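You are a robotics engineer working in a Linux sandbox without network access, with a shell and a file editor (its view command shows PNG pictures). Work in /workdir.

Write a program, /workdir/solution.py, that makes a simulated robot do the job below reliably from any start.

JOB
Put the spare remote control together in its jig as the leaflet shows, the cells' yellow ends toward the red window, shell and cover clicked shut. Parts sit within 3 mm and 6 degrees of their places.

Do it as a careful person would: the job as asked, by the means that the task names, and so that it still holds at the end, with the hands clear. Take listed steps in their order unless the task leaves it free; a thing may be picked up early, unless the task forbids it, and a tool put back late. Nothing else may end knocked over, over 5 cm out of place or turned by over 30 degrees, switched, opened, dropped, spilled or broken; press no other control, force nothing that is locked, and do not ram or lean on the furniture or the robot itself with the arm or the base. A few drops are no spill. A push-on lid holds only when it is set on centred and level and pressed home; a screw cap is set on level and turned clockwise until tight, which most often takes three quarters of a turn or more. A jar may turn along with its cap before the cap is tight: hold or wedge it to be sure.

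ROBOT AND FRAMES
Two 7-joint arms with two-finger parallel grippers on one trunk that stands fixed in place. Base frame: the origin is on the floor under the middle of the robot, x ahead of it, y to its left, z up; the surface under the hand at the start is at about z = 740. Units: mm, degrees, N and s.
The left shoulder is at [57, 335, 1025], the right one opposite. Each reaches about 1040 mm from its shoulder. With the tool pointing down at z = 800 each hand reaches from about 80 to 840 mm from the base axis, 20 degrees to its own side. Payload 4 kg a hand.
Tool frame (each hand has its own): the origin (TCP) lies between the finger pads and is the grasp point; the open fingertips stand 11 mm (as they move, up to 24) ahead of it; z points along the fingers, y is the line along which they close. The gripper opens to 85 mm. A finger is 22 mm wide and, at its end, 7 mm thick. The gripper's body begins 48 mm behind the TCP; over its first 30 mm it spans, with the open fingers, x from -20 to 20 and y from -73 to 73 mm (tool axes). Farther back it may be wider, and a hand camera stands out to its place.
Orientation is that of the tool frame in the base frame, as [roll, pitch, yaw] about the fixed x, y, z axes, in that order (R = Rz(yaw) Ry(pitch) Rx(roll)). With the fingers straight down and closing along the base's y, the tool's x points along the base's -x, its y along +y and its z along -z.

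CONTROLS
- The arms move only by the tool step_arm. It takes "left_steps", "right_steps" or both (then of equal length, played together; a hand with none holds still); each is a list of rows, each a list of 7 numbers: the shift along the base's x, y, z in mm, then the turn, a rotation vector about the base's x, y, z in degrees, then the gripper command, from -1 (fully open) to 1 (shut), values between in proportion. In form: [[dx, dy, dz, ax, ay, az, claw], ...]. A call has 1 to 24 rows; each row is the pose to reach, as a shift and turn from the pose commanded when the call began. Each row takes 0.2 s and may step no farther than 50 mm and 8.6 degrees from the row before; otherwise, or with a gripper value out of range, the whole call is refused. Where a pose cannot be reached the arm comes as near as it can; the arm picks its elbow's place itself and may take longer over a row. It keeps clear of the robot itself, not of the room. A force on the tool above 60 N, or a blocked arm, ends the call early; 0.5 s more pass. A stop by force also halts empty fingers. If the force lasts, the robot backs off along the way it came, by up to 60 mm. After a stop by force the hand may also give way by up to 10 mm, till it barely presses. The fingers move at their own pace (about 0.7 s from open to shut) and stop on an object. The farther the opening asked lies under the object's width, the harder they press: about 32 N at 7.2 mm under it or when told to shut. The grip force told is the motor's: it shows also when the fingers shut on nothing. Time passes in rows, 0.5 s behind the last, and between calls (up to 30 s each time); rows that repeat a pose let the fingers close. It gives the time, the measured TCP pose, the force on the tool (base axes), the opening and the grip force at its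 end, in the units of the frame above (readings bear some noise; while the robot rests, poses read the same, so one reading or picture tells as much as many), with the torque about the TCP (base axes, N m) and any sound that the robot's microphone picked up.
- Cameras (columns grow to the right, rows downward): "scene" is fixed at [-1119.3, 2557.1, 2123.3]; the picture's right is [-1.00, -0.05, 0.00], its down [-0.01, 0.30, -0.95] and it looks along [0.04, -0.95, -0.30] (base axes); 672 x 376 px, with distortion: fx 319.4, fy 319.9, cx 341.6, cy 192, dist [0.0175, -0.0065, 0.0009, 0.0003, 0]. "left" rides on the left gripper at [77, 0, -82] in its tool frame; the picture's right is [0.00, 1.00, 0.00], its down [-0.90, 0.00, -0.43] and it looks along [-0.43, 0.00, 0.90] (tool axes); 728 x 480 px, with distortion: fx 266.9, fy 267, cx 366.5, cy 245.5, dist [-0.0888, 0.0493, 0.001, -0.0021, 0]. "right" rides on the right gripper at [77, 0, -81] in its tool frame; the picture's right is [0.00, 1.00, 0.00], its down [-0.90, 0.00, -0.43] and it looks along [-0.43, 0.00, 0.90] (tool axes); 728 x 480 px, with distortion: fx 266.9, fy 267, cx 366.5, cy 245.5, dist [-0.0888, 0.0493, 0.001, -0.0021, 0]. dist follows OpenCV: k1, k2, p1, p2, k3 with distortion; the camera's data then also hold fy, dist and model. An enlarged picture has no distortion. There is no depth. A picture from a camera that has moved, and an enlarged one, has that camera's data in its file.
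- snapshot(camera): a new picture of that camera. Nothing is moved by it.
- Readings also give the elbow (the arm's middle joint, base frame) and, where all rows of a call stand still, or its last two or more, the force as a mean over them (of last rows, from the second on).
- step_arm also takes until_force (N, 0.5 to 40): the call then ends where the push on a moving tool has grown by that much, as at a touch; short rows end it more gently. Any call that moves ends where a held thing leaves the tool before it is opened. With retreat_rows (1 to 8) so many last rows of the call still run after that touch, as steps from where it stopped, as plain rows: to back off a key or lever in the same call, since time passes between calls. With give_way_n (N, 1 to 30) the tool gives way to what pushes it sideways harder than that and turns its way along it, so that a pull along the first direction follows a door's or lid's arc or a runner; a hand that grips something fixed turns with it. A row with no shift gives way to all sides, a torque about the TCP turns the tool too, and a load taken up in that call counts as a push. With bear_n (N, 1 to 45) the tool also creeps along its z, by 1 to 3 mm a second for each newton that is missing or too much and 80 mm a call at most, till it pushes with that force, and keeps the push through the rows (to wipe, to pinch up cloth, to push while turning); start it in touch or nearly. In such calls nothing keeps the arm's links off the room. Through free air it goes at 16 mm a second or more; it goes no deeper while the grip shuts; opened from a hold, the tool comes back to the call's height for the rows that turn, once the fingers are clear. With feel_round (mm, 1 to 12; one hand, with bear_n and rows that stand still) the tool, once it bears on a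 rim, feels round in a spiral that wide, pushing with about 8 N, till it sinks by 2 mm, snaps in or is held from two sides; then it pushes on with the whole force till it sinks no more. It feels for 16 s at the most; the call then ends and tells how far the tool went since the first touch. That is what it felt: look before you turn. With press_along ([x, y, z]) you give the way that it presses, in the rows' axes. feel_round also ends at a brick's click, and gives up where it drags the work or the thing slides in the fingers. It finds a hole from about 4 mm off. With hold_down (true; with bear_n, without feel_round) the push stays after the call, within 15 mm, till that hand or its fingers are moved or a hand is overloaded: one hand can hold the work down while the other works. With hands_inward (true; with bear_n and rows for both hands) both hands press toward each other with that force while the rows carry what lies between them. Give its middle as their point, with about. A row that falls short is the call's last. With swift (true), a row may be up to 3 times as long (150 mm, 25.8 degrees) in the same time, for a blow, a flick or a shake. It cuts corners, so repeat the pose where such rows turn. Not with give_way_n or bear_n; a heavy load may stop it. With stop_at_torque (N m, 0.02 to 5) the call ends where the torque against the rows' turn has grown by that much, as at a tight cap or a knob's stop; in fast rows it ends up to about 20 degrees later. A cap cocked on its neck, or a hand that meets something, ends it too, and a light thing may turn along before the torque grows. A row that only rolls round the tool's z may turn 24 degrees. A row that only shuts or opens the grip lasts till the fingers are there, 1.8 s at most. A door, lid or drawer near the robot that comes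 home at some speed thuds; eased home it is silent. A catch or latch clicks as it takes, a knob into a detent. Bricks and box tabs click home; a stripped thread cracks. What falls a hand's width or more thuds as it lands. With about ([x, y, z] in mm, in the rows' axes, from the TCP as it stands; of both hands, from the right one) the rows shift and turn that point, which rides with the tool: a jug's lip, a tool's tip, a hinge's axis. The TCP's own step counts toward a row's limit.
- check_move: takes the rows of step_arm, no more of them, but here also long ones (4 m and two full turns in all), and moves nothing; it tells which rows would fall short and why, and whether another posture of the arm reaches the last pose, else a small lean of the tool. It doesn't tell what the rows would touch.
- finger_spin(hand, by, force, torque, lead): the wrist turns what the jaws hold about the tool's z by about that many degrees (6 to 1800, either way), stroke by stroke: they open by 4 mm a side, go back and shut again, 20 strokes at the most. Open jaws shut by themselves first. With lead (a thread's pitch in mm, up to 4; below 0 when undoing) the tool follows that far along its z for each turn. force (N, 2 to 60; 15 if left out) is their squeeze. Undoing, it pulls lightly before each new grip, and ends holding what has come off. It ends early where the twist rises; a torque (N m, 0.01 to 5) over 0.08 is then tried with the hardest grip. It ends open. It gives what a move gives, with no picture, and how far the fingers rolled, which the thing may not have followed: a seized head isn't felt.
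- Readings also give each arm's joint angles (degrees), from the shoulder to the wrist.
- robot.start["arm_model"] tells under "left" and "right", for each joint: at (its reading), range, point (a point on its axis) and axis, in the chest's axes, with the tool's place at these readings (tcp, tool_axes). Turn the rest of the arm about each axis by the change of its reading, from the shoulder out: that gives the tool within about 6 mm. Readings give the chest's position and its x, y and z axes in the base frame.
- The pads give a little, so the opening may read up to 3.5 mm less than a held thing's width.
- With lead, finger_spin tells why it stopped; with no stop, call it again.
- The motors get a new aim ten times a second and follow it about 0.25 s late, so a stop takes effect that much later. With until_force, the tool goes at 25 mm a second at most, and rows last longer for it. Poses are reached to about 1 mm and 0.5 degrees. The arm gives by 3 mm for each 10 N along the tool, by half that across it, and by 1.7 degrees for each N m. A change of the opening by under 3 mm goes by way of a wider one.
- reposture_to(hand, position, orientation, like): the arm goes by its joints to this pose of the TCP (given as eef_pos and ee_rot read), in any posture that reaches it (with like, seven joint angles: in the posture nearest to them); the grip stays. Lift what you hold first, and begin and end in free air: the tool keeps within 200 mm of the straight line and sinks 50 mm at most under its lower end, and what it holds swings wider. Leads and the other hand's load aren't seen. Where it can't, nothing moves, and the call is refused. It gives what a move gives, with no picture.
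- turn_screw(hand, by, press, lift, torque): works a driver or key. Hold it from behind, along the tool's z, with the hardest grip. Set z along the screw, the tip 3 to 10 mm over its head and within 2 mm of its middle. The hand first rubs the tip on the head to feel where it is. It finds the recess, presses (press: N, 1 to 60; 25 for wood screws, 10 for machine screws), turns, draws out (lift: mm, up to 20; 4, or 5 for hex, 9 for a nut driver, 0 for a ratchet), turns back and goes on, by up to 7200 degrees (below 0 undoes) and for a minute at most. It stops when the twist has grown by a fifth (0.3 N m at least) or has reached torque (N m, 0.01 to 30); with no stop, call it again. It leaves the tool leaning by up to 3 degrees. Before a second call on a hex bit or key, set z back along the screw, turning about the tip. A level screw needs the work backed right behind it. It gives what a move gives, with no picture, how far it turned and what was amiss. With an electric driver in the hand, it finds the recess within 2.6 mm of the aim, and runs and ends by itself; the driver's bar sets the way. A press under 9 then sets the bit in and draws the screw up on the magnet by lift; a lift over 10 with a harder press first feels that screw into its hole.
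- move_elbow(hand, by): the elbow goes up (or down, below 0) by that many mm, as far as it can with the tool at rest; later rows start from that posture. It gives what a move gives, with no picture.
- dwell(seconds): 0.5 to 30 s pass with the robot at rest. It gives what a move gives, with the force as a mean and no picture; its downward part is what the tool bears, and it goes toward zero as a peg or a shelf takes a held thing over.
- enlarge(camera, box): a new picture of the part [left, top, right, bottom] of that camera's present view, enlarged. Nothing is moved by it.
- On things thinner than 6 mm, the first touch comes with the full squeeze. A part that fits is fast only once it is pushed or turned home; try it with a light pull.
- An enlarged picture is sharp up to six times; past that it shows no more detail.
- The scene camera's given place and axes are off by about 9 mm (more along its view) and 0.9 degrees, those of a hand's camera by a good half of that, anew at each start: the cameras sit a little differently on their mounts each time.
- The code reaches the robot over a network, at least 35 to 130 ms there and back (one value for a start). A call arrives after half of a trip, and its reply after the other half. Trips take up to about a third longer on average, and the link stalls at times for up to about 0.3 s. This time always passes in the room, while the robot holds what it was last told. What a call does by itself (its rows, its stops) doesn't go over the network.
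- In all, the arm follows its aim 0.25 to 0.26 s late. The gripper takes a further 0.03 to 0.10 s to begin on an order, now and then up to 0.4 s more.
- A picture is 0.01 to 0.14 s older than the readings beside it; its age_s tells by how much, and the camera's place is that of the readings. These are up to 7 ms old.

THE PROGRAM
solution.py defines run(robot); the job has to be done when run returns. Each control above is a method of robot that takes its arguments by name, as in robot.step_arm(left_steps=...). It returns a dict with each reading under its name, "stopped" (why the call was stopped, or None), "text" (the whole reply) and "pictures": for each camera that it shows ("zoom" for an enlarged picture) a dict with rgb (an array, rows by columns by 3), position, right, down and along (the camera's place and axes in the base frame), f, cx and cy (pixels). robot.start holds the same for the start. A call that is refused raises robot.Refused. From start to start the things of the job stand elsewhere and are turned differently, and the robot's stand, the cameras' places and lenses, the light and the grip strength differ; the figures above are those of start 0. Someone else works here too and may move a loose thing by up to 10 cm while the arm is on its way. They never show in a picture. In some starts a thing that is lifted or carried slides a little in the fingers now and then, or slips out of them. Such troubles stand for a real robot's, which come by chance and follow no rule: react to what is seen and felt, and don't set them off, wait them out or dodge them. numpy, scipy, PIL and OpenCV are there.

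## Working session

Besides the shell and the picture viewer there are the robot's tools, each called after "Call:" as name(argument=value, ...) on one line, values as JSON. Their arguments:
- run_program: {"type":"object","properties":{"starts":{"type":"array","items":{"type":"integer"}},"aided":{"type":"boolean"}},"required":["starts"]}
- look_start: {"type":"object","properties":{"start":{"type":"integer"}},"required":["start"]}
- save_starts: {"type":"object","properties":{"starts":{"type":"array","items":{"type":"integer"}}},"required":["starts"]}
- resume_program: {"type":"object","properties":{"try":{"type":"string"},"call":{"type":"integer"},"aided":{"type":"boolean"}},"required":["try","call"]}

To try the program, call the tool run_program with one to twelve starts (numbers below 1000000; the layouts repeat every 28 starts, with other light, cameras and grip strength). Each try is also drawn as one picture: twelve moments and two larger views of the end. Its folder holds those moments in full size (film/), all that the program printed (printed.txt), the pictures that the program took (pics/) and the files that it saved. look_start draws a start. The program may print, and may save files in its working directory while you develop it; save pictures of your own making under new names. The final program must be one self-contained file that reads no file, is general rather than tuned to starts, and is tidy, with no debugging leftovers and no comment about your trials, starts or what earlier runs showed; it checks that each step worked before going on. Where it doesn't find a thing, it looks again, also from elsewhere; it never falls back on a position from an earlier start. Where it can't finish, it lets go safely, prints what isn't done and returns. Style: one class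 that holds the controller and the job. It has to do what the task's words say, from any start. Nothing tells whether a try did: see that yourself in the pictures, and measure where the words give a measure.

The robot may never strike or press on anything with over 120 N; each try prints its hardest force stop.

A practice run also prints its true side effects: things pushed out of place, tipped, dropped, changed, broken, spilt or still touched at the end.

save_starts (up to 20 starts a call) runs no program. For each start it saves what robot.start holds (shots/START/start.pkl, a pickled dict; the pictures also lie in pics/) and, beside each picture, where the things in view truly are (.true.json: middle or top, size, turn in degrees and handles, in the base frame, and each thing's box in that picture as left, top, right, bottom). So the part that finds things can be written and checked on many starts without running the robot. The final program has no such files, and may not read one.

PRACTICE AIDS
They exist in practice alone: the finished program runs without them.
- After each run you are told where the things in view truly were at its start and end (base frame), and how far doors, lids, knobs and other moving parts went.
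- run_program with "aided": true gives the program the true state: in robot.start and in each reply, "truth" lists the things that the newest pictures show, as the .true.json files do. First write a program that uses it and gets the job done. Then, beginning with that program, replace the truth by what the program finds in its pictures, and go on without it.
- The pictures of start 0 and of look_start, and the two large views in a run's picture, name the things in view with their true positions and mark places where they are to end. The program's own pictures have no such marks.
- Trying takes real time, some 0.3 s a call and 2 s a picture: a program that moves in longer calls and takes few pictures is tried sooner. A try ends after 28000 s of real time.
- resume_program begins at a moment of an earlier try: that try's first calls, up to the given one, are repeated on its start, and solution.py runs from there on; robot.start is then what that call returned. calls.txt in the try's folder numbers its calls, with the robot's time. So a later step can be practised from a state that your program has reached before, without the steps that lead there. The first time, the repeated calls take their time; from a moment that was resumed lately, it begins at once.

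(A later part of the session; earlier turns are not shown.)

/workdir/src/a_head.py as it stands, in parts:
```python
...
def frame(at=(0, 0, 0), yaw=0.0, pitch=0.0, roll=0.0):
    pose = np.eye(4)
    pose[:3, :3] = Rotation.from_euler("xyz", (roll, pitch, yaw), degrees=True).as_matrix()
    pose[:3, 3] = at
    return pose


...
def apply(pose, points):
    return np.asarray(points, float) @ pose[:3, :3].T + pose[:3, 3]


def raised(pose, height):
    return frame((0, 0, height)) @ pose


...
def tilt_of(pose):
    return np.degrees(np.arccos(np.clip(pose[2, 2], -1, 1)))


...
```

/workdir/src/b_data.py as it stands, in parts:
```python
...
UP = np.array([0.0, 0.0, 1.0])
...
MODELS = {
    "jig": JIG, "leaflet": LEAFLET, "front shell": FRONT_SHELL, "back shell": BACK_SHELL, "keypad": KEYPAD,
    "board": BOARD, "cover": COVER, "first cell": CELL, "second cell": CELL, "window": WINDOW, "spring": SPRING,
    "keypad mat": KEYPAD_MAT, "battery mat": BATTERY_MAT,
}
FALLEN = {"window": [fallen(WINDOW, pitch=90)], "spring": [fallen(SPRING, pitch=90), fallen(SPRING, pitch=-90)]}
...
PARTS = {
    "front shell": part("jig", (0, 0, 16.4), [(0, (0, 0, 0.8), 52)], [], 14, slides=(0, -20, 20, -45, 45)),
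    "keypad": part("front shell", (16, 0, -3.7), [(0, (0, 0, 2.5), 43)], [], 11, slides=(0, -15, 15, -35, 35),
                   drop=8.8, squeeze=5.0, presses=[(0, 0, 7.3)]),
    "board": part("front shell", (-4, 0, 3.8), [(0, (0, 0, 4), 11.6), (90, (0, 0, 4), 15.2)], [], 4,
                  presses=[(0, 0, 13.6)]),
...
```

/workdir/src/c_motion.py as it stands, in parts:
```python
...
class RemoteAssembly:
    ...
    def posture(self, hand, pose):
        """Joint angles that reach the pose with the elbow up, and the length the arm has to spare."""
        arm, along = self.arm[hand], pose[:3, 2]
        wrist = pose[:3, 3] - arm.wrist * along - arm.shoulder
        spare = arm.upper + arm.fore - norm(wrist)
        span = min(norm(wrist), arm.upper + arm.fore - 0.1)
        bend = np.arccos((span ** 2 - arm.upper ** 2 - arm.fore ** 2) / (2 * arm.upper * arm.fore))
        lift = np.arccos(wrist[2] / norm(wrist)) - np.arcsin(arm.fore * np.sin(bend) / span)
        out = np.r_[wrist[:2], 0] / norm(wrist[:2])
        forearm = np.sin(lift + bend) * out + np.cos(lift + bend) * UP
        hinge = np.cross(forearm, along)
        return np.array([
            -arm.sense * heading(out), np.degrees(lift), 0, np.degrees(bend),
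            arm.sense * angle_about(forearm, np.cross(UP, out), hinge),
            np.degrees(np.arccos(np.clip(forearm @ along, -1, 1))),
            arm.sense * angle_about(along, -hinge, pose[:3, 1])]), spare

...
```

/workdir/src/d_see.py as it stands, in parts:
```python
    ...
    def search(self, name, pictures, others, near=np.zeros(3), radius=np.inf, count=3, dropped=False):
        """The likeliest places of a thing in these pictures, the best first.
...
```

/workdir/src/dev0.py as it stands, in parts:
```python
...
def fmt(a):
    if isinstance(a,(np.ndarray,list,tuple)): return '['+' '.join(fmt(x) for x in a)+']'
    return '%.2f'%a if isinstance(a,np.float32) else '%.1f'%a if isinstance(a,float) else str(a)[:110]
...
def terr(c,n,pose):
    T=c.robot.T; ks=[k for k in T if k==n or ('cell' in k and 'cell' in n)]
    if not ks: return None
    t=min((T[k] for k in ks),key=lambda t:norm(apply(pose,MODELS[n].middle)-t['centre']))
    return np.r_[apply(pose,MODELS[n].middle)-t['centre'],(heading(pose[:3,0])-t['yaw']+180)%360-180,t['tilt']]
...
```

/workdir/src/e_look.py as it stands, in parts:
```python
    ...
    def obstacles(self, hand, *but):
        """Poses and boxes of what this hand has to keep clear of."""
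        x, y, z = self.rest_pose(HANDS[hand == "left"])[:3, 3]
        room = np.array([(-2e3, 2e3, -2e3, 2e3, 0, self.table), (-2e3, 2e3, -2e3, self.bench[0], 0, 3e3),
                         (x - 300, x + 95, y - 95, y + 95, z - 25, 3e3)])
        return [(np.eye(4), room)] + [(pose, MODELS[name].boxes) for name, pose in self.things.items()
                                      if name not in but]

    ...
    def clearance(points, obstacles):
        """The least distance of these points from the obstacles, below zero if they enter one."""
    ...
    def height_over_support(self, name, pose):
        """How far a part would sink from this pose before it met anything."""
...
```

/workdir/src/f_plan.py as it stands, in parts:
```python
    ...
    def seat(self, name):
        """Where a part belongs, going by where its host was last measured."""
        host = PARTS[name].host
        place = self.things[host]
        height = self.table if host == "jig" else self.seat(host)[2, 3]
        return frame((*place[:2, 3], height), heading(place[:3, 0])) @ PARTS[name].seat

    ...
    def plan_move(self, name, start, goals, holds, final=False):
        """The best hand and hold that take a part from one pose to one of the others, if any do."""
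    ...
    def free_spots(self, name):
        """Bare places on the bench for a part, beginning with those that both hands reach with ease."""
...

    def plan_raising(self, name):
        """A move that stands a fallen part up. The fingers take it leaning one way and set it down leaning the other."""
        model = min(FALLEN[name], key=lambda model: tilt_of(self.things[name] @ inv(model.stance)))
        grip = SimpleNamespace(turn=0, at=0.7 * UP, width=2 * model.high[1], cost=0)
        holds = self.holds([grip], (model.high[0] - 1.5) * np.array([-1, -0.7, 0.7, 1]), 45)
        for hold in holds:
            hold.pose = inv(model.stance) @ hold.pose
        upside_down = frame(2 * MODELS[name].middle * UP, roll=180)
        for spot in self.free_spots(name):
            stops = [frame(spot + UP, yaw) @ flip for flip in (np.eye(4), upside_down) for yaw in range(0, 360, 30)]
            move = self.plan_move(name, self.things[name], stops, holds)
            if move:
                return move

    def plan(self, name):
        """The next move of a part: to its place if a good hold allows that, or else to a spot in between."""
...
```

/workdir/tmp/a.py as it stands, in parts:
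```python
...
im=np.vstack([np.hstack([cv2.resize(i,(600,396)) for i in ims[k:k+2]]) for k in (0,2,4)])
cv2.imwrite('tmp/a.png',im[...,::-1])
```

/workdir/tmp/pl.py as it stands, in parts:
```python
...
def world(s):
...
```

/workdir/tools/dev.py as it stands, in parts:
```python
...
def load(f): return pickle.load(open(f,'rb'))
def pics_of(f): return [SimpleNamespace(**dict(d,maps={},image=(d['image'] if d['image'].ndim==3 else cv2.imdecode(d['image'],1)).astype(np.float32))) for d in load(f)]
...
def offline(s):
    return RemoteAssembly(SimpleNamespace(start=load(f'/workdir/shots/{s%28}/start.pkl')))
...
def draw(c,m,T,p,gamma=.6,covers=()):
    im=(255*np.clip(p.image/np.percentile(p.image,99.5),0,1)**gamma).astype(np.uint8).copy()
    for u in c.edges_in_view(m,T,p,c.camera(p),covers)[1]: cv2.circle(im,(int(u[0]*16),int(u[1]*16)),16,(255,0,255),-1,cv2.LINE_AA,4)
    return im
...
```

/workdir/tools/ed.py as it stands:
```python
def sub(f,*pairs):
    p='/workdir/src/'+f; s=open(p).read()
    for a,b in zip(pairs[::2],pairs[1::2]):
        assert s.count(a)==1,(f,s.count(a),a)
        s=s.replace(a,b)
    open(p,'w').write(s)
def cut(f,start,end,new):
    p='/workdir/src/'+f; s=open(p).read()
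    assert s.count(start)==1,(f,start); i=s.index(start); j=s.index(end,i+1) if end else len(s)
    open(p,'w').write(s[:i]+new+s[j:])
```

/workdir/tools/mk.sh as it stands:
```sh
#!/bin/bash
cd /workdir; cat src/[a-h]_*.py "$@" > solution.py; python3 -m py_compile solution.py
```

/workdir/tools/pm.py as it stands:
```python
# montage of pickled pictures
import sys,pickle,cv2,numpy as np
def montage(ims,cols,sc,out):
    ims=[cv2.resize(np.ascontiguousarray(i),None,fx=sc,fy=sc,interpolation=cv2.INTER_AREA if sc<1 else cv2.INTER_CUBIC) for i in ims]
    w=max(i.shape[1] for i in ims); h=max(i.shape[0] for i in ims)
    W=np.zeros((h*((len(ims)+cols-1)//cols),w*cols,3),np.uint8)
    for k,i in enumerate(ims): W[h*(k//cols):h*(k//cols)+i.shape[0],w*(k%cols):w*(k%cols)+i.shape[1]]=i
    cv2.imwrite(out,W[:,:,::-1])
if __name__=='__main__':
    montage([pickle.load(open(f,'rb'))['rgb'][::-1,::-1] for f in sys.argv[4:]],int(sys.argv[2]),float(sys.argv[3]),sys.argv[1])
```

```bash
cd /workdir; cat src/h_job.py src/dev0.py src/dev5.py; cat tools/dev.py tmp/pl.py tmp/sv.py tools/lg.sh
```

```text
    # ------------------------------------------------------------------ the job

    def scan(self, yaw):
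        """Pictures of the whole bench."""
        return (self.sweep("left", 650, (560, 350, 140), yaw)
                + self.sweep("right", 650, (-460, -280, -100, 60), yaw))

    def find_fixtures(self):
        """Finds the jig and the leaflet behind it. Gives the pictures that were taken."""
        pictures = []
        for yaw in (-90, 90):
            pictures += self.scan(yaw)
            jigs = self.search("jig", pictures, {})
            if jigs and jigs[0].colours > 0.4:
                self.things["jig"] = jigs[0].pose
                for find in self.search("leaflet", pictures, self.things, jigs[0].pose[:3, 3], 300)[:1]:
                    self.things["leaflet"] = find.pose
                    return pictures
        raise Setback("the jig and its leaflet are not to be seen")

    def find_the_rest(self, pictures):
        """Notes roughly where the parts and the mats lie."""
        self.things = {name: self.things[name] for name in ("jig", "leaflet")}
        for name in list(MODELS)[2:]:
            shell = self.things.get("front shell") if name == "keypad mat" else None
            finds = self.search(name, pictures, self.things, *(() if shell is None else (shell[:3, 3], 100)),
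                                count=8 if name == "spring" else 3)
            if finds:
                turned = shell is not None and apply(inv(finds[0].pose), shell[:3, 3])[1] > 0
                self.things[name] = finds[0].pose @ frame(yaw=180 * turned)
                self.note('found', name, finds[0].colours, finds[0].quality, self.terr(name, self.things[name]))  #dev

    def survey(self):
        """Finds everything, calibrates the cameras on the jig, and checks the bench's height by touch."""
        self.note_bench(self.shoot("right"))
        for hand in ("right", "left"):
            self.repose(hand, self.rest_pose(hand))
        overview = self.find_fixtures()
        self.keep('survey', overview)  #dev
        jig_pictures = {hand: self.calibrate(hand) for hand in ("right", "left")}
        for _ in range(2):
            for hand, pictures in jig_pictures.items():
                self.keep('jig_' + hand, pictures)  #dev
                self.things["jig"] = self.solve_mount(hand, pictures, self.things["jig"]).pose
                self.note('cal', hand, self.terr('jig', self.things['jig']))  #dev
            self.find_the_rest(overview)
            error = self.touch(frame(next(self.free_spots("cover")), -90), [3]) if self.table == TABLE_HEIGHT else 0
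            self.note('table', error)  #dev
            if abs(error) < 1.2:
                break
            self.table += error
            self.things = {name: raised(pose, error) for name, pose in self.things.items()}

    def leads(self, name, dropped):
        """Places at which a part may lie: where it was last, then what ever wider views suggest."""
        last = self.things.pop(name, None)
        if last is not None:
            yield last
            pictures = self.close_ups(name, last, distance=280, margin=130)
            self.keep('round_' + name, pictures, last)  #dev
            middle = apply(last, MODELS[name].middle)
            finds = self.search(name, pictures, self.things, middle, 170, 5, dropped)
            yield from (find.pose for find in finds[:3])
        yield from self.dev_leads(name)  #dev
        for yaw in (90, -90):
            pictures = self.scan(yaw)
            self.keep('scan_' + name, pictures)  #dev
            finds = self.search(name, pictures, self.things, count=8, dropped=dropped)
            yield from (find.pose for find in finds[:4])

    def locate(self, name, dropped):
        """Measures closely how a loose part lies."""
        model = MODELS[name]
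        for pose in self.leads(name, dropped):
            for _ in range(2):
                pictures, middle = self.close_ups(name, pose, margin=16 + 14 * dropped), apply(pose, model.middle)
                self.keep('close_' + name, pictures, pose)  #dev
                finds = self.search(name, pictures, self.things, middle, 25 + 15 * dropped, 3, dropped)
                self.note('seen', name, *[(f.colours, f.quality, tilt_of(f.pose), self.terr(name, f.pose)) for f in finds[:1]])  #dev
                finds = self.dev_finds(name, pictures, finds, middle)  #dev
                if not finds or finds[0].colours < 0.5 or finds[0].quality < 0.45:
                    break
                pose = finds[0].pose
                if norm(apply(pose, model.middle) - middle) < 14:
                    hover = self.height_over_support(name, pose)
                    self.things[name] = raised(pose, -hover if abs(hover) < 1.6 and tilt_of(pose) % 90 < 2.5 else 0)
                    return
        raise Setback(f"the {name} is not to be seen")

    def near_seat(self, name, pose, distance, angle):
        """Whether a pose is within so many mm and degrees of a part's place."""
        misses = [untwist(inv(self.seat(name) @ frame(yaw=turn)) @ pose) for turn in PARTS[name].turns]
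        return any(norm(miss[:3] * (1, 1, 0.5 if PARTS[name].presses else 1)) < distance
                   and norm(miss[3 + MODELS[name].round:]) < angle for miss in misses)

    def feels_seated(self, name, forces):
        """Presses on a part, and tells whether it is down at its proper height."""
        for point in PARTS[name].presses:
            height = self.touch(self.seat(name) @ frame(point, PARTS[name].grips[0].turn), forces)
            self.note('press', name, forces, height, self.clicks)  #dev
            if not -2.2 < height < 1.0:
                return False
        return True

    def looks_seated(self, name):
        """Looks at a part that should be in its place, and notes where exactly it is."""
        seat = self.seat(name)
        pictures = self.close_ups(name, seat, count=2)
        self.keep('set_' + name, pictures, seat)  #dev
        find = self.refit(name, pictures, seat, (2, 2, 0.02 if PARTS[name].presses else 2, 2, 2, 2))
        self.note('set', name, untwist(inv(seat) @ find.pose), find.quality, 'truth', self.terr(name, seat))  #dev
        if find.quality < 0.45 or not self.near_seat(name, find.pose, 2.8, 5):
            return False
        self.things[name] = find.pose
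        return True

    def confirm(self, name):
        """Presses a part home and checks it. Parts whose click has not been heard to hold are pressed again."""
        if not self.feels_seated(name, [8]):
            return False
        clicking = [other for other in self.fitted + [name] if PARTS[other].clicks]
        for other in [name] if name == "cover" else clicking[::-1]:
            if PARTS[name].clicks and self.clicks < len(clicking):
                self.feels_seated(other, [3, PARTS[other].force])
        return self.looks_seated(name)

    def recover(self):
        """After a setback: sets down whatever is still held, and draws the hand up."""
        hand = self.active
        self.step(hand, [self.aim[hand]] * 2)
        if self.tool(hand)[2, 3] < self.table + 80:
            self.lift(hand)
        if self.held:
            pose = self.tool(hand) @ self.held.pose
            self.put_down(frame(next(self.free_spots(self.held.name)), heading(pose[:3, 0])))

    def advance(self, name, dropped):
        """Moves a part one stage nearer to its place. Tells whether it then sits there."""
        self.locate(name, dropped)
        if self.near_seat(name, self.things[name], 2.5, 4) and self.confirm(name):
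            return True
        move = self.plan(name)
        self.note('plan', name, move.hand, 180 - tilt_of(move.hold.pose), move.hold.width, move.opening, move.final, move.cost)  #dev
        self.pick(name, move)
        if not move.final:
            self.put_down(move.goal)
            return False
        self.insert(move.goal)
        if not self.confirm(name):
            raise Setback("it does not sit right")
        return True

    def fit_part(self, name):
        """Brings a part to its place, beginning anew after each setback."""
        upset = False
        for attempt in range(14):
            try:
                if upset:
                    self.recover()
                upset = False
                if self.advance(name, dropped=attempt > 0):
                    return self.fitted.append(name)
            except (Setback, self.robot.Refused) as trouble:
                print(f"Setback with the {name}: {trouble}")
                self.note('SETBACK', name, trouble)  #dev
                self.dev_trouble(name, trouble)  #dev
                upset = True
        raise Setback(f"the {name} could not be fitted")

    def withdraw(self):
        """Leaves nothing in the fingers and takes the hand clear."""
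        for _ in range(3):
            try:
                self.recover()
                return self.park(self.active)
            except (Setback, self.robot.Refused) as trouble:
                print(f"Setback on the way back: {trouble}")

    def assemble(self):
        try:
            self.survey()
            for name in PARTS:
                self.fit_part(name)
        except (Setback, self.robot.Refused) as trouble:
            print(f"Stopped: {trouble}")
        self.withdraw()
        missing = [name for name in PARTS if name not in self.fitted]
        if missing:
            print("Not fitted:", ", ".join(missing))
        elif self.clicks < sum(part.clicks for part in PARTS.values()):
            print("All parts are in their places, but not every click was heard to hold.")
        else:
            print("The remote control is assembled.")


def run(robot):
    RemoteAssembly(robot).assemble()


import pickle, time
def dump(name, pics):
    pickle.dump([dict(vars(p), maps={}, image=cv2.imencode('.png',np.clip(p.image+.5,0,255).astype(np.uint8))[1]) for p in pics], open(name+'.pkl','wb'))
NAMES={'remote jig':'jig','rubber keypad':'keypad','green circuit board':'board','red window':'window','spring contact':'spring','battery cell':'first cell','battery cover':'cover'}
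def truth(r,d):
    cells=[]
    for t in r.get('truth',[]):
        n=NAMES.get(t['name'],t['name'])
        if 'leaflet' in n: n='leaflet'
        if n=='first cell' and n in d and norm(np.subtract(d[n]['centre'],t['centre']))>8: n='second cell'
        d[n]=t
    return d
def tpose(n,t):
    m=MODELS[n]; return frame(t['centre'],t['yaw'])@frame(-m.middle)
class Tap:
    def __init__(s,r): s.r=r; s.start=r.start; s.T=truth(r.start,{}); s.Refused=r.Refused; s.f=open('log.txt','w'); s.n=0; s.c=None
    def note(s,*a): print(*a,file=s.f,flush=True)
    def __getattr__(s,n):
        def f(**k):
            o=getattr(s.r,n)(**k); truth(o,s.T); s.n+=1
            h=k.get('hand') or ('left' if 'left_steps' in k else 'right')
            if h+'_elbow' in o:
                r=lambda v,d=0:' '.join(f'{x:.{d}f}' for x in v)
                s.note(s.n,'t%.0f'%o['time_s'],n[:4],h[0],len(k.get(h+'_steps',[])),'P',r(o[h+'_eef_pos'],1),'R',r(o[h+'_ee_rot'],1),'g %.1f'%o[h+'_finger_gap'],'F',r(o[h+'_force']),'J',r(o[h+'_joint angles']),'E',r(o[h+'_elbow']),{a:b for a,b in k.items() if 'steps' not in a and a not in('hand','position','orientation','like')} or '',(o['stopped'] or '')[:70],*[l for l in o['text'].split('\n') if any(w in l.lower() for w in('sound','click','thud','felt','heard','snap','slid'))])
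            else: s.note(s.n,n)
            return o
        return f
def fmt(a):
    if isinstance(a,(np.ndarray,list,tuple)): return '['+' '.join(fmt(x) for x in a)+']'
    return '%.2f'%a if isinstance(a,np.float32) else '%.1f'%a if isinstance(a,float) else str(a)[:110]
def _note(self,*a):
    line=' '.join(map(fmt,a))
    if hasattr(self.robot,'note'):
        self.robot.note('##',line); print(self.robot.n,line,file=open('notes.txt','a'))
def _keep(self,name,pics,*more):
    if hasattr(self.robot,'note'):
        name='%04d_%s'%(self.robot.n,name.replace(' ','_')); dump(name,pics)
        pickle.dump(dict(more=more,things=self.things,mount=self.mount,table=self.table,bench=self.bench,T=self.robot.T,held=self.held,claw=self.claw,active=self.active),open(name+'.st','wb'))
RemoteAssembly.note=_note; RemoteAssembly.keep=_keep
def terr(c,n,pose):
    T=c.robot.T; ks=[k for k in T if k==n or ('cell' in k and 'cell' in n)]
    if not ks: return None
    t=min((T[k] for k in ks),key=lambda t:norm(apply(pose,MODELS[n].middle)-t['centre']))
    return np.r_[apply(pose,MODELS[n].middle)-t['centre'],(heading(pose[:3,0])-t['yaw']+180)%360-180,t['tilt']]
def _terr(c,n,pose):
    e=terr(c,n,pose) if hasattr(c.robot,'T') else None
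    return '' if e is None else e
RemoteAssembly.terr=_terr
DROP=0.5
FALLBACK=True
def _leads(c,name):
    if FALLBACK and name in c.robot.T:
        t=c.robot.T[name]
        if 'cell' in name:
            ts=[c.robot.T[k] for k in c.robot.T if 'cell' in k]; o=[p for k,p in c.things.items() if 'cell' in k]
            t=max(ts,key=lambda t:min([norm(p[:3,3]-t['centre']) for p in o],default=0))
        c.note('TRUTH LEAD',name,t['centre'],t['yaw'],t['tilt']); print('truth lead',name); c.cheat=t
        yield tpose(name,t)
        raise Setback('giving up')
def _finds(c,name,pictures,finds,middle):
    t=getattr(c,'cheat',None); c.cheat=None
    if t is None or (finds and finds[0].colours>.5 and finds[0].quality>.45 and norm(c.terr(name,finds[0].pose)[:3])<2.5): return finds
    m=MODELS[name]; out=[]
    for a in range(0,360,30):
        for dy in (-8,0,8) if t['tilt']<50 else range(0,360,20):
            P=frame(t['centre'])@twist(np.r_[0,0,0,t['tilt']*np.cos(np.radians(a)),t['tilt']*np.sin(np.radians(a)),0])@frame(yaw=t['yaw']+dy)@frame(-m.middle)
            out.append(c.refit(name,pictures,P,2))
    f=max(out,key=lambda f:f.quality); f.colours=1; c.note('TRUTH FIT',f.quality,tilt_of(f.pose),c.terr(name,f.pose)); print('truth fit',name)
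    return [f]
def _trouble(c,name,e):
    c.bad=getattr(c,'bad',[])+[name+str(e)]
    if 'giving up' in str(e) or ('slipped' not in str(e) and c.bad.count(c.bad[-1])>2): raise Setback('dev stop')
RemoteAssembly.dev_leads=_leads; RemoteAssembly.dev_finds=_finds; RemoteAssembly.dev_trouble=_trouble
_step=RemoteAssembly.step
def step(c,hand,poses,**o):
    h=c.held
    if h and not hasattr(h,'doom'):
        h.doom=c.rng.random()<DROP/(1+2*c.drops.count(h.name)); h.at=c.rng.choice([3,15,30,50,80,120,200])
    if h and h.doom and not o:
        seat=c.seat(h.name)
        for k,p in enumerate(poses):
            if norm((p@h.pose-seat)[:2,3])<h.at and len(poses)>1:
                h.doom=False; c.drops.append(h.name); aim=c.aim[hand]; claw=c.claw[hand]
                ps=(list(poses)+[poses[-1]]*3)[:k+2][:19]; ps+=[ps[-1]]*5; j=max(0,min(k,17)-1)
                rows=[[*(q-aim)[:3,3].tolist(),*untwist(q@inv(aim))[3:].tolist(),(1-(h.gap+5)/42.5) if j<=i<j+4 else claw] for i,q in enumerate(ps)]
                c.note('INJECT',h.name,h.at)
                return c.heed(hand,ps[-1],c.robot.step_arm(**{hand+'_steps':rows}))
    return _step(c,hand,poses,**o)
RemoteAssembly.step=step
def run(robot):
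    c=RemoteAssembly(Tap(robot)); c.rng=np.random.default_rng(int(abs(robot.start['pictures']['left']['rgb'].sum()))); c.drops=[]
    try: c.assemble()
    finally: print('t',c.now['time_s'],'clicks',c.clicks,'injected',c.drops)
"""offline helpers that use the final-style sources"""
import sys,glob,pickle,json,os
sys.path.insert(0,'/workdir/tools')
from pm import montage
for f in sorted(glob.glob('/workdir/src/[a-h]_*.py')): pass
_src=''.join(open(f).read() for f in sorted(glob.glob('/workdir/src/[a-h]_*.py')))
open('/workdir/tmp/_all.py','w').write(_src)
exec(compile(_src,'/workdir/tmp/_all.py','exec'))
np.set_printoptions(precision=2,suppress=True,linewidth=200)
def load(f): return pickle.load(open(f,'rb'))
def pics_of(f): return [SimpleNamespace(**dict(d,maps={},image=(d['image'] if d['image'].ndim==3 else cv2.imdecode(d['image'],1)).astype(np.float32))) for d in load(f)]
def truths(s):
    th={}
    for c in ('scene','left','right'):
        for t in json.load(open(f'/workdir/shots/{s%28}/pics/000_{c}.true.json'))['things']:
            th[(t['name'],tuple(t['centre']))]=t
    return [t for k,t in sorted(th.items())]
def offline(s):
    return RemoteAssembly(SimpleNamespace(start=load(f'/workdir/shots/{s%28}/start.pkl')))
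def ortho(p,C,x0,x1,y0,y1,z,s=1):
    X,Y=np.meshgrid(np.arange(x1,x0,-1/s),np.arange(y1,y0,-1/s),indexing='ij')
    L=apply(inv(C),np.stack([X,Y,X*0+z],-1))
    uv=(L[...,:2]/np.maximum(L[...,2:],1)*p.f+p.centre).astype(np.float32)
    return cv2.remap(p.image,uv,None,cv2.INTER_LINEAR)

exec(open('/workdir/src/dev0.py').read())
def show(T): return f"{T[:3,3]} ypr {Rotation.from_matrix(T[:3,:3]).as_euler('ZYX',degrees=True)}"
def setup(s,run='011',cal=True):
    D=f'/workdir/runs/{run}_start{s}/'; c=offline(s); c.mount=load(D+'mount.pkl'); c.D=D
    for h in HANDS: c.balance[h]=c.white_balance(cv2.imread(D+f'pics/000_{h}.png')[...,::-1])
    if cal: c.mount,c.jig=load(D+'cal.pkl')
    def pics(n):
        if not os.path.exists(D+n+'.pkl'): return []
        P=pics_of(D+n+'.pkl')
        if run=='011':
            for p in P: p.image=p.image*c.balance[p.hand]
        return P
    c.pics=pics
    return c
def draw(c,m,T,p,gamma=.6,covers=()):
    im=(255*np.clip(p.image/np.percentile(p.image,99.5),0,1)**gamma).astype(np.uint8).copy()
    for u in c.edges_in_view(m,T,p,c.camera(p),covers)[1]: cv2.circle(im,(int(u[0]*16),int(u[1]*16)),16,(255,0,255),-1,cv2.LINE_AA,4)
    return im
S11=(0,3,4,5,9,12,16,20,21,22,26,27)
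ALL=[('011',s) for s in (0,3,5,9,20,21,22,26,27)]+[('012',s) for s in (1,4,10,12,16,19,23)]
def rect(c,p,T,xr,yr,z,s,gamma=0.6,grid=10,axes=(0,1,2),flatten=False):
    xs=np.arange(xr[0],xr[1],1/s); ys=np.arange(yr[1],yr[0],-1/s)
    X,Y=np.meshgrid(xs,ys); P=np.zeros(X.shape+(3,)); P[...,axes[0]]=X; P[...,axes[1]]=Y; P[...,axes[2]]=z
    im=cv2.remap(p.image.astype(np.float32),c.project(p,apply(T,P)).astype(np.float32),None,cv2.INTER_CUBIC)
    if flatten: im=im/(cv2.GaussianBlur(im.mean(2),(0,0),8*s)[...,None]+5)
    im=(255*np.clip(im/np.percentile(im,99),0,1)**gamma).astype(np.uint8)
    for x in range(int(np.ceil(xr[0])),int(xr[1])+1):
        u=min(int(round((x-xr[0])*s)),im.shape[1]-1)
        if x%grid==0: cv2.putText(im,str(x),(u-8,22),0,0.35,(255,255,0)); im[::6,u]=(255,255,0)
        if s>=6: im[:8 if x%5==0 else 4,u]=(255,0,0)
    for y in range(int(np.ceil(yr[0])),int(yr[1])+1):
        v=min(int(round((yr[1]-y)*s)),im.shape[0]-1)
        if y%grid==0: cv2.putText(im,str(y),(10,v+4),0,0.35,(255,255,0)); im[v,::6]=(255,255,0)
        if s>=6: im[v,:8 if y%5==0 else 4]=(255,0,0)
    return im
def report(m,cases,R=4,minlen=4):
    """cases: (c,T,pics); per-line offsets"""
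    rows={}
    ids=np.concatenate([[i]*max(1,int(norm(np.subtract(b,a))/2.5)) for i,(a,b) in enumerate(m.lines)])
    for c,T,pics in cases:
        for p in pics:
            C=c.camera(p); X,uv,t=c.edges_in_view(m,T,p,C,())
            if len(X)==0: continue
            F=c.facing(m,T,C[:3,3]); idx=norm(apply(inv(F),X)[:,None]-m.points,axis=2).argmin(1)
            n,q,w=c.find_edges(p,uv,t,R); off=((q-uv)*n).sum(1)
            J=np.stack([((c.project(p,apply(T,X+F[:3,:3]@e*.01))-uv)*n).sum(1)/.01 for e in np.eye(3)],1)
            for a,b,o,d in zip(ids[idx],J,off,w): rows.setdefault(a,[]).append(np.r_[b,o,d])
    for a in sorted(rows):
        l=np.array(m.lines[a],float)
        if norm(l[1]-l[0])<minlen: continue
        A=np.array(rows[a]); J,o,w0=A[:,:3],A[:,3],A[:,4]; d=np.zeros(3)
        for k in range(8):
            w=w0/(1+((o-J@d)/(1 if k>1 else 3))**2); d=np.linalg.solve((J.T*w)@J+np.eye(3)*3,(J.T*w)@o)
        print('  ',' '.join(f'{u:g}' if u==v else f'{u:g}..{v:g}' for u,v in l.T.round(1)),'->',d.round(1),'n',len(o),'w %.1f'%w.mean())
exec(open('tools/dev.py').read())
def world(s):
    c=offline(s); T={}; truth({'truth':truths(s)},T)
    for f in glob.glob(f'runs/*_start{s}/truth.pkl'):
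        t=load(f)
        if isinstance(t,dict) and len(t)>len(T): T=t
    if 'jig' not in T: T['jig']=dict(centre=[T['leaflet']['centre'][0]-295,T['leaflet']['centre'][1],755],yaw=-90)
    c.things={n:tpose(n,t) for n,t in T.items() if n in MODELS}
    J=c.things['jig']; c.things['leaflet']=frame((J[0,3]+195,J[1,3],740),-90); c.bench=(J[1,3]-625,J[1,3]+625)
    return c,T
def one(s):
    c,T=world(s); o=f'{s:2d}'
    for n,p in PARTS.items():
        if n not in c.things: c.things[n]=c.seat(n); continue
        if T[n]['tilt'] and 'cell' not in n: c.things[n]=raised(c.things[n],3)
        lean=lambda r:'%s%.0f/%.0f'%(r.hand[0].upper(),180-tilt_of(r.hold.pose),r.hold.width)
        t0=time.time(); w=''
        for k in range(3):
            try: r=c.plan(n)
            except Setback: w+=f'XXX{c.things[n][:2,3]}'; break
            w+=lean(r)+'>'; c.things[n]=r.goal
            if r.goal[2,3]>752: break
        if k or 'X' in w or r.hold.cost>3: o+=f' {n}:{w}({time.time()-t0:.0f}s)'
        c.things[n]=c.seat(n)
    return o
from multiprocessing import Pool
if __name__=='__main__':
    with Pool(2) as p: print('\n'.join(p.map(one,range(28))))
exec(open('tools/dev.py').read())
import time
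from multiprocessing import Pool
cv2.setNumThreads(1)
def err(n,pose,T):
    best=None
    for k in ([n] if 'cell' not in n else ['first cell','second cell']):
        if k not in T: return None
        t=T[k]; m=MODELS[n]
        d=apply(pose,m.middle)-t['centre']; dy=(heading(pose[:3,0])-t['yaw']+180)%360-180
        if n in('window','cover'): dy=(dy+90)%180-90
        if n=='leaflet': d=d*[1,1,0]
        e=np.r_[d,dy,tilt_of(pose)-t['tilt']]
        if best is None or norm(e[:3])<norm(best[:3]): best=e
    return best
def one(a):
    run,s=a; t0=time.time()
    c=setup(s,run); P=c.pics('survey'); T=load(c.D+'truth.pkl')
    for p in P: c.note_bench(p)
    found={'jig':c.jig['left']}; o=f'{s:2d} {np.array(c.bench)-found["jig"][1,3]}'; bad=''
    for n in list(MODELS)[1:]:
        r=c.search(n,P,found,*( (found['jig'][:3,3],300) if n=='leaflet' else (found['front shell'][:3,3],100) if n=='keypad mat' else ()))
        if not r: bad+=f'\n    {n} none'; continue
        if n=='keypad mat': r[0].pose=min((r[0].pose@frame(yaw=t) for t in (0,180)),key=lambda p:apply(inv(p),found['front shell'][:3,3])[1])
        found[n]=r[0].pose; e=err(n,r[0].pose,T)
        if n=='spring': o+=f' {r[0].colours:.2f}/{r[0].quality:.2f}'
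        if e is not None and (norm(e[:3])>(8 if n!='leaflet' else 12) or abs(e[3])>5): bad+=f'\n    {n} {e} '+' '.join(f'{x.colours:.2f}/{x.quality:.2f}:{norm(err(n,x.pose,T)[:2]):.0f}' for x in r)
    pickle.dump(found,open(c.D+'found.pkl','wb'))
    return o+' %.0fs'%(time.time()-t0)+bad
if __name__=='__main__':
    with Pool(2) as p:
        for o in p.imap(one,ALL): print(o,flush=True)
#!/bin/bash
# lg.sh run_start from to : log lines between two call numbers
awk -v a=$2 -v b=$3 '$1 ~ /^[0-9]+$/ {n=$1} n>=a && n<=b' runs/$1/log.txt | sed -E 's/stopped in row ([0-9]+) \([a-z]+ hand\): the force.*as mu[c]?/T\1/; s/ E [-0-9]+ [-0-9]+ [-0-9]+//; s/.until_force.: //' | grep -v enlarge | cut -c1-190
```

```bash
cd /workdir; export OMP_NUM_THREADS=1; sed -i 's/if r.goal\[2,3\]>752: break/if r.final: break/; s/r.hold.cost>3/r.cost>4.5/' tmp/pl.py; time python3 tmp/pl.py
```

```text
 0 board:L25/15>L0/12>(1s) back shell:R0/52>L0/52>(2s) spring:R0/5>L0/5>(1s)
 1
 2 second cell:R10/50>L0/14>(2s)
 3
 4 board:L20/15>L0/15>(1s) back shell:R25/2>L5/52>(1s) cover:R0/52>L0/52>(2s)
 5 back shell:R25/52>R5/52>(1s) first cell:L20/50>L0/14>(2s)
 6
 7
 8
 9
10 back shell:R15/2>L0/52>(1s) spring:L20/5>L0/5>(0s) cover:R0/52>L0/52>(2s)
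11 second cell:R20/50>L0/14>(2s)
12 back shell:R25/2>L0/52>(1s) second cell:R0/14>L0/14>(2s) cover:R0/52>L0/52>(2s)
13
14
15 first cell:R0/14>L0/14>(2s)
16 spring:R5/5>L0/5>(1s)
17 cover:R10/60>L0/52>(2s)
18
19 back shell:R5/52>L0/52>(2s) first cell:R0/14>L0/14>(2s) cover:R25/60>L0/52>(1s)
20 board:L15/12>R0/12>(1s) back shell:L20/2>R0/52>(1s) second cell:R0/50>L0/14>(5s)
21 back shell:R10/52>L15/52>(2s) spring:R0/5>L5/5>(1s) second cell:R5/14>L5/14>(2s) cover:R0/52>L5/52>(2s)
22 cover:R30/60>L0/52>(1s)
23 back shell:R5/2>L0/52>(2s)
24
25 back shell:R5/2>L0/52>(2s) second cell:R0/50>L0/14>(4s)
26 first cell:L20/14>L0/14>(2s) cover:R0/52>L0/52>(2s)
27 spring:R30/5>L0/5>(0s)
real	0m39.519s
user	1m15.021s
sys	0m0.282s
```

```bash
cd /workdir; export OMP_NUM_THREADS=1; cat > tmp/pr.py <<'EOF'
exec(open('tmp/pl.py').read().split('def one')[0])
def one(a):
    s,n,k=a
    c,T=world(s); rng=np.random.default_rng(s*7+k)
    order=list(PARTS)
    for m in order[:order.index(n)]: c.things[m]=c.seat(m)
    start=c.things.pop(n); seat=c.seat(n)
    M=FALLEN[n][k%len(FALLEN[n])]
    for _ in range(100):
        u=rng.random(); p=start[:3,3]*(1-u)+seat[:3,3]*u+rng.normal(size=3)*25
        P=frame((p[0],p[1],800),rng.random()*360)@M.stance
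        h=c.height_over_support(n,P); P=raised(P,-h)
        if c.clearance(apply(raised(P,0.3),MODELS[n].bulk),c.obstacles('left',n))>0 and P[2,3]<760: break
    c.things[n]=P; o=f'{s:2d} {n} at {P[:3,3].round()} '
    lean=lambda r:'%s%.0f/%.0f c%.1f'%(r.hand[0].upper(),180-tilt_of((c.things[n]@r.hold.pose)),r.hold.width,r.cost)
    t0=time.time()
    for k in range(4):
        try: r=c.plan(n)
        except Setback as e: o+=f'XXX {e}'; break
        o+=lean(r)+f'(tilt {tilt_of(r.goal):.0f}) > '; c.things[n]=r.goal
        if r.final: break
    return o+f' {time.time()-t0:.0f}s'
from multiprocessing import Pool
if __name__=='__main__':
    with Pool(2) as p: print('\n'.join(p.map(one,[(s,n,k) for s in range(0,28,4) for n in FALLEN for k in range(2)])))
EOF
time python3 tmp/pr.py
```

```text
/workdir/tmp/_all.py:352: RuntimeWarning: invalid value encountered in arccos
  bend = np.arccos((span ** 2 - arm.upper ** 2 - arm.fore ** 2) / (2 * arm.upper * arm.fore))
/workdir/tmp/_all.py:352: RuntimeWarning: invalid value encountered in arccos
  bend = np.arccos((span ** 2 - arm.upper ** 2 - arm.fore ** 2) / (2 * arm.upper * arm.fore))
multiprocessing.pool.RemoteTraceback: 
"""
Traceback (most recent call last):
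  File "/workdir/tmp/pr.py", line 7, in one
    start=c.things.pop(n); seat=c.seat(n)
KeyError: 'spring'
"""

The above exception was the direct cause of the following exception:

Traceback (most recent call last):
  File "/workdir/tmp/pr.py", line 25, in <module>
    with Pool(2) as p: print('\n'.join(p.map(one,[(s,n,k) for s in range(0,28,4) for n in FALLEN for k in range(2)])))
                                       ~~~~~^^^^^^^^^^^^^^^^^^^^^^^^^^^^^^^^^^^^^^^^^^^^^^^^^^^^^^^^^^^^^^^^^^^^^^^^
KeyError: 'spring'

real	1m15.768s
user	2m23.242s
sys	0m0.112s
```

```bash
cd /workdir; export OMP_NUM_THREADS=1; python3 - <<'EOF'
exec(open('tools/ed.py').read())
sub('src/c_motion.py','span = min(norm(wrist), arm.upper + arm.fore - 0.1)','span = np.clip(norm(wrist), abs(arm.upper - arm.fore) + 0.1, arm.upper + arm.fore - 0.1)')
EOF
sed -i 's/start=c.things.pop(n); seat=c.seat(n)/seat=c.seat(n); start=c.things.pop(n,frame((150,150,0))@seat)/' tmp/pr.py; time python3 tmp/pr.py
```

```text
 0 window at [664. -41. 747.] R45/30 c0.9(tilt 0) > L5/5 c0.2(tilt 0) >  1s
 0 window at [693. -96. 747.] L40/30 c0.8(tilt 0) > L5/5 c0.2(tilt 0) >  1s
 0 spring at [673. -99. 745.] XXX no hand can move the spring to a free place 15s
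 0 spring at [681.   3. 754.] XXX no hand can move the spring to a free place 13s
 4 window at [719.  24. 754.] XXX no hand can move the window to a free place 22s
 4 window at [ 699. -155.  747.] R30/30 c2.4(tilt 180) > R45/30 c0.8(tilt 180) > R45/30 c0.8(tilt 180) > R45/30 c0.8(tilt 180) >  1s
 4 spring at [618.  75. 740.] R55/31 c1.3(tilt 0) > L0/5 c0.0(tilt 0) >  1s
 4 spring at [579.  42. 742.] L55/31 c1.2(tilt 0) > L0/5 c0.0(tilt 0) >  2s
 8 window at [ 622. -269.  747.] XXX no hand can move the window to a free place 14s
 8 window at [ 639. -175.  754.] XXX no hand can move the window to a free place 5s
 8 spring at [686. 123. 745.] XXX no hand can move the spring to a free place 9s
 8 spring at [684. 126. 747.] XXX no hand can move the spring to a free place 3s
12 window at [666. -93. 750.] L50/30 c0.9(tilt 180) > L45/30 c0.8(tilt 180) > L45/30 c0.8(tilt 180) > L45/30 c0.8(tilt 180) >  1s
12 window at [ 623. -213.  747.] R40/30 c1.0(tilt 180) > R45/30 c0.8(tilt 180) > R45/30 c0.8(tilt 180) > R45/30 c0.8(tilt 180) >  1s
12 spring at [644. -31. 740.] XXX no hand can move the spring to a free place 13s
12 spring at [ 614. -103.  747.] R55/31 c1.3(tilt 0) > L0/5 c0.0(tilt 0) >  1s
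16 window at [ 563. -208.  747.] R30/30 c2.2(tilt 0) > L0/5 c0.0(tilt 0) >  0s
16 window at [ 571. -203.  747.] L35/30 c1.3(tilt 0) > L0/5 c0.0(tilt 0) >  0s
16 spring at [711. -13. 740.] XXX no hand can move the spring to a free place 15s
16 spring at [706.  -5. 742.] XXX no hand can move the spring to a free place 8s
20 window at [ 722. -235.  757.] R30/30 c2.2(tilt 0) > R0/5 c0.0(tilt 0) >  0s
20 window at [ 725. -194.  757.] L50/30 c1.8(tilt 0) > R0/5 c0.0(tilt 0) >  0s
20 spring at [ 572. -141.  740.] XXX no hand can move the spring to a free place 6s
20 spring at [613. -74. 742.] XXX no hand can move the spring to a free place 17s
24 window at [ 537. -297.  747.] L45/30 c0.6(tilt 0) > L0/5 c0.0(tilt 0) >  1s
24 window at [ 544. -133.  747.] L45/30 c0.6(tilt 0) > L0/5 c0.0(tilt 0) >  0s
24 spring at [647. -44. 752.] XXX no hand can move the spring to a free place 6s
24 spring at [628. -86. 742.] L55/31 c1.2(tilt 0) > L5/5 c0.2(tilt 0) >  1sTraceback (most recent call last):
  File "<stdin>", line 2, in <module>
  File "<string>", line 2, in sub
FileNotFoundError: [Errno 2] No such file or directory: '/workdir/src/src/c_motion.py'
/workdir/tmp/_all.py:352: RuntimeWarning: invalid value encountered in arccos
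  bend = np.arccos((span ** 2 - arm.upper ** 2 - arm.fore ** 2) / (2 * arm.upper * arm.fore))
/workdir/tmp/_all.py:352: RuntimeWarning: invalid value encountered in arccos
  bend = np.arccos((span ** 2 - arm.upper ** 2 - arm.fore ** 2) / (2 * arm.upper * arm.fore))

real	1m20.652s
user	2m36.297s
sys	0m0.130s
```

```bash
cd /workdir; export OMP_NUM_THREADS=1; cat tools/ed.py; python3 - <<'EOF'
exec(open('tools/ed.py').read())
sub('c_motion.py','span = min(norm(wrist), arm.upper + arm.fore - 0.1)','span = np.clip(norm(wrist), abs(arm.upper - arm.fore) + 0.1, arm.upper + arm.fore - 0.1)')
s=open('src/f_plan.py').read()
i=s.index('    def plan_raising')
s=s[:i]+'''    def plan_stage(self, name, goals, holds, spare, stance=np.eye(4), final=True):
        """A move to one of the goals if a good hold allows that, or else to a spot in between."""
        start = self.things[name]
        direct = self.plan_move(name, start, goals, holds, final)
        if direct and direct.cost < 4.5:
            return direct
        for spot in self.free_spots(name):
            stops = sorted((frame(spot, yaw) @ stance for yaw in range(0, 360, 30)),
                           key=lambda stop: -np.trace(inv(stop) @ start))
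            onward = [self.plan_move(name, stop, goals, holds, final) for stop in stops]
            least = min([move.cost for move in onward if move], default=np.inf)
            if direct and direct.cost < least + 2.5:
                return direct
            stops = [stop for stop, move in zip(stops, onward) if move and move.cost < least + 0.3]
            move = self.plan_move(name, start, stops, holds + spare) or direct
            if move:
                return move

    def plan_raising(self, name):
        """To stand a fallen part up, the fingers take it leaning one way and set it down leaning the other."""
        model = min(FALLEN[name], key=lambda model: tilt_of(self.things[name] @ inv(model.stance)))
        across, lengthwise = [SimpleNamespace(turn=turn, at=0.7 * UP, width=2 * model.high[axis], cost=0)
                              for turn, axis in ((0, 1), (90, 0))]
        holds = self.holds([across], (model.high[0] - 1.5) * np.array([-1, -0.7, 0.7, 1]), 45)
        spare = self.holds([across, lengthwise], (0, -8, 8))
        for hold in holds + spare:
            hold.pose = inv(model.stance) @ hold.pose
        spot = next(self.free_spots(name))
        return self.plan_stage(name, [frame(spot + UP, yaw) for yaw in range(0, 360, 30)], holds, spare,
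                               model.stance, final=False)

    def plan(self, name):
        """The next move of a part."""
        part, start = PARTS[name], self.things[name]
        if name in FALLEN and tilt_of(start) > 50:
            return self.plan_raising(name)
        seats = sorted((self.seat(name) @ frame(yaw=turn) for turn in part.turns),
                       key=lambda seat: -np.trace(inv(seat) @ start))
        return self.plan_stage(name, seats, self.holds(part.grips, part.slides), self.holds(part.spare, part.slides))

'''
open('src/f_plan.py','w').write(s)
EOF
time python3 tmp/pr.py
```

```text
def sub(f,*pairs):
    p='/workdir/src/'+f; s=open(p).read()
    for a,b in zip(pairs[::2],pairs[1::2]):
        assert s.count(a)==1,(f,s.count(a),a)
        s=s.replace(a,b)
    open(p,'w').write(s)
def cut(f,start,end,new):
    p='/workdir/src/'+f; s=open(p).read()
    assert s.count(start)==1,(f,start); i=s.index(start); j=s.index(end,i+1) if end else len(s)
    open(p,'w').write(s[:i]+new+s[j:])
 0 window at [664. -41. 747.] R45/30 c0.9(tilt 0) > L5/5 c0.2(tilt 0) >  0s
 0 window at [693. -96. 747.] L40/30 c0.8(tilt 0) > L5/5 c0.2(tilt 0) >  0s
 0 spring at [673. -99. 745.] R5/14 c0.2(tilt 90) > R55/31 c1.3(tilt 0) > L0/5 c0.0(tilt 0) >  13s
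 0 spring at [681.   3. 754.] L5/31 c1.1(tilt 90) > R55/31 c1.3(tilt 0) > L0/5 c0.0(tilt 0) >  13s
 4 window at [719.  24. 754.] L10/30 c0.8(tilt 90) > L45/30 c0.7(tilt 0) > L5/5 c0.6(tilt 0) >  3s
 4 window at [ 699. -155.  747.] R0/30 c0.0(tilt 90) > L45/30 c0.7(tilt 0) > L5/5 c0.6(tilt 0) >  3s
 4 spring at [618.  75. 740.] R55/31 c1.3(tilt 0) > L0/5 c0.0(tilt 0) >  1s
 4 spring at [579.  42. 742.] L55/31 c1.2(tilt 0) > L0/5 c0.0(tilt 0) >  1s
 8 window at [ 622. -269.  747.] R0/21 c0.0(tilt 90) > R45/30 c0.7(tilt 0) > R0/5 c0.0(tilt 0) >  5s
 8 window at [ 639. -175.  754.] R0/21 c0.0(tilt 90) > R45/30 c0.7(tilt 0) > R0/5 c0.0(tilt 0) >  4s
 8 spring at [686. 123. 745.] L0/31 c0.0(tilt 90) > L55/31 c1.2(tilt 0) > L0/5 c0.0(tilt 0) >  12s
 8 spring at [684. 126. 747.] L0/31 c0.0(tilt 90) > R55/31 c1.2(tilt 0) > L0/5 c0.0(tilt 0) >  12s
12 window at [666. -93. 750.] R45/30 c0.9(tilt 0) > L5/5 c0.2(tilt 0) >  0s
12 window at [ 623. -213.  747.] R35/30 c1.8(tilt 0) > L5/5 c0.2(tilt 0) >  0s
12 spring at [644. -31. 740.] XXX no hand can move the spring to a free place 126s
12 spring at [ 614. -103.  747.] R55/31 c1.3(tilt 0) > L0/5 c0.0(tilt 0) >  1s
16 window at [ 563. -208.  747.] R30/30 c2.2(tilt 0) > L0/5 c0.0(tilt 0) >  0s
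16 window at [ 571. -203.  747.] L35/30 c1.3(tilt 0) > L0/5 c0.0(tilt 0) >  0s
16 spring at [711. -13. 740.] L45/31 c0.4(tilt 90) > L55/31 c1.2(tilt 0) > L0/5 c0.0(tilt 0) >  13s
16 spring at [706.  -5. 742.] R40/31 c0.5(tilt 90) > R55/31 c1.3(tilt 0) > L0/5 c0.0(tilt 0) >  14s
20 window at [ 722. -235.  757.] R30/30 c2.2(tilt 0) > R0/5 c0.0(tilt 0) >  0s
20 window at [ 725. -194.  757.] L50/30 c1.8(tilt 0) > R0/5 c0.0(tilt 0) >  0s
20 spring at [ 572. -141.  740.] R0/31 c0.0(tilt 90) > R55/31 c1.3(tilt 0) > L0/5 c0.0(tilt 0) >  12s
20 spring at [613. -74. 742.] L0/14 c0.0(tilt 90) > R55/31 c1.2(tilt 0) > L0/5 c0.0(tilt 0) >  12s
24 window at [ 537. -297.  747.] L45/30 c0.6(tilt 0) > L0/5 c0.0(tilt 0) >  0s
24 window at [ 544. -133.  747.] L45/30 c0.6(tilt 0) > L0/5 c0.0(tilt 0) >  0s
24 spring at [647. -44. 752.] R0/31 c0.0(tilt 90) > L55/31 c1.2(tilt 0) > L0/5 c0.0(tilt 0) >  13s
24 spring at [628. -86. 742.] L55/31 c1.2(tilt 0) > L5/5 c0.2(tilt 0) >  1s
real	2m34.645s
user	4m18.663s
sys	0m0.125s
```

```bash
cd /workdir; export OMP_NUM_THREADS=1; cat > tmp/dr.py <<'EOF'
exec(open('tools/dev.py').read())
def state(f):
    """f: runs/NNN_startS/NNNN_tag"""
    st=load(f+'.st'); s=int(f.split('_start')[1].split('/')[0]); c=offline(s)
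    for k in ('things','mount','table','bench','held','claw','active'): setattr(c,k,st[k])
    c.robot.T=st['T']; c.more=st['more']
    return c,pics_of(f+'.pkl')
if __name__=='__main__':
  for f in sys.argv[1:]:
    f='runs/'+f; c,P=state(f); tag=f.split('/')[-1].split('_',1)[1]; kind,name=tag.split('_',1); name=name.replace('_',' ')
    t0=time.time(); mid=apply(c.more[0],MODELS[name].middle) if c.more else np.zeros(3)
    r=c.search(name,P,c.things,mid,*{'close':(40,3),'round':(170,5),'scan':(np.inf,8)}[kind],True)
    print(f,'%.0fs'%(time.time()-t0),'truth tilt',c.robot.T.get(name,{}).get('tilt'))
    for x in r[:4]: print('   ',fmt([x.colours*100,x.quality*100,tilt_of(x.pose),c.terr(name,x.pose)]))
    if r:
        m=MODELS[name]; ims=[draw(c,m,r[0].pose,p) for p in P[:3]]
        cv2.imwrite('tmp/a.png',cv2.resize(np.hstack(ims),None,fx=.7,fy=.7,interpolation=cv2.INTER_AREA)[...,::-1])
EOF
ls runs/020_start34 runs/020_start31 runs/020_start30 | grep pkl | grep -E "close|round|scan" | tr '\n' ' '; python3 tmp/dr.py 020_start34/0318_close_board 020_start31/0219_close_board 020_start30/0435_close_second_cell
```

```text
0067_close_front_shell.pkl 0096_close_keypad.pkl 0138_close_board.pkl 0178_close_window.pkl 0219_close_back_shell.pkl 0245_close_back_shell.pkl 0314_close_spring.pkl 0350_close_first_cell.pkl 0395_close_second_cell.pkl 0435_close_second_cell.pkl 0443_round_second_cell.pkl 0460_scan_second_cell.pkl 0480_scan_second_cell.pkl 0500_scan_second_cell.pkl 0520_scan_second_cell.pkl 0540_scan_second_cell.pkl 0560_scan_second_cell.pkl 0580_scan_second_cell.pkl 0600_scan_second_cell.pkl 0620_scan_second_cell.pkl 0640_scan_second_cell.pkl 0660_scan_second_cell.pkl 0681_scan_second_cell.pkl 0701_scan_second_cell.pkl 0722_scan_second_cell.pkl 0071_close_front_shell.pkl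 0101_close_keypad.pkl 0147_close_board.pkl 0174_close_board.pkl 0219_close_board.pkl 0228_round_board.pkl 0247_scan_board.pkl 0267_scan_board.pkl 0287_scan_board.pkl 0307_scan_board.pkl 0328_scan_board.pkl 0348_scan_board.pkl 0368_scan_board.pkl 0388_scan_board.pkl 0408_scan_board.pkl 0428_scan_board.pkl 0448_scan_board.pkl 0468_scan_board.pkl 0065_close_front_shell.pkl 0094_close_keypad.pkl 0114_close_keypad.pkl 0122_round_keypad.pkl 0130_close_keypad.pkl 0176_close_board.pkl 0202_close_board.pkl 0222_close_board.pkl 0241_close_board.pkl 0295_close_board.pkl 0318_close_board.pkl 0327_round_board.pkl 0345_scan_board.pkl 0365_scan_board.pkl 0385_scan_board.pkl 0405_scan_board.pkl 0425_scan_board.pkl 0445_scan_board.pkl runs/020_start34/0318_close_board 1s truth tilt 4
    [90.2 84.41 2.4 [-0.7 -0.1 0.7 0.0 4.0]]
    [90.2 84.28 2.4 [-0.7 -0.1 0.7 0.0 4.0]]
    [67.3 60.00 2.0 [-0.7 -61.8 0.4 -179.9 4.0]]
runs/020_start31/0219_close_board 1s truth tilt 0
    [81.6 69.78 0.6 [-0.9 -0.2 3.2 -0.1 0.0]]
    [82.6 65.71 0.8 [-0.8 -0.2 3.6 0.1 0.0]]
    [71.9 49.26 1.6 [-0.3 -22.7 4.2 0.4 0.0]]
runs/020_start30/0435_close_second_cell 1s truth tilt 20
    [80.1 76.09 15.3 [0.3 1.4 0.6 0.6 20.0]]
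    [80.1 74.98 15.5 [0.3 1.4 0.6 0.5 20.0]]
    [49.0 49.48 12.2 [0.0 14.9 4.8 -178.5 20.0]]
```

```bash
cd /workdir; tools/mk.sh src/dev0.py src/dev5.py
```

```text
(no output)
```

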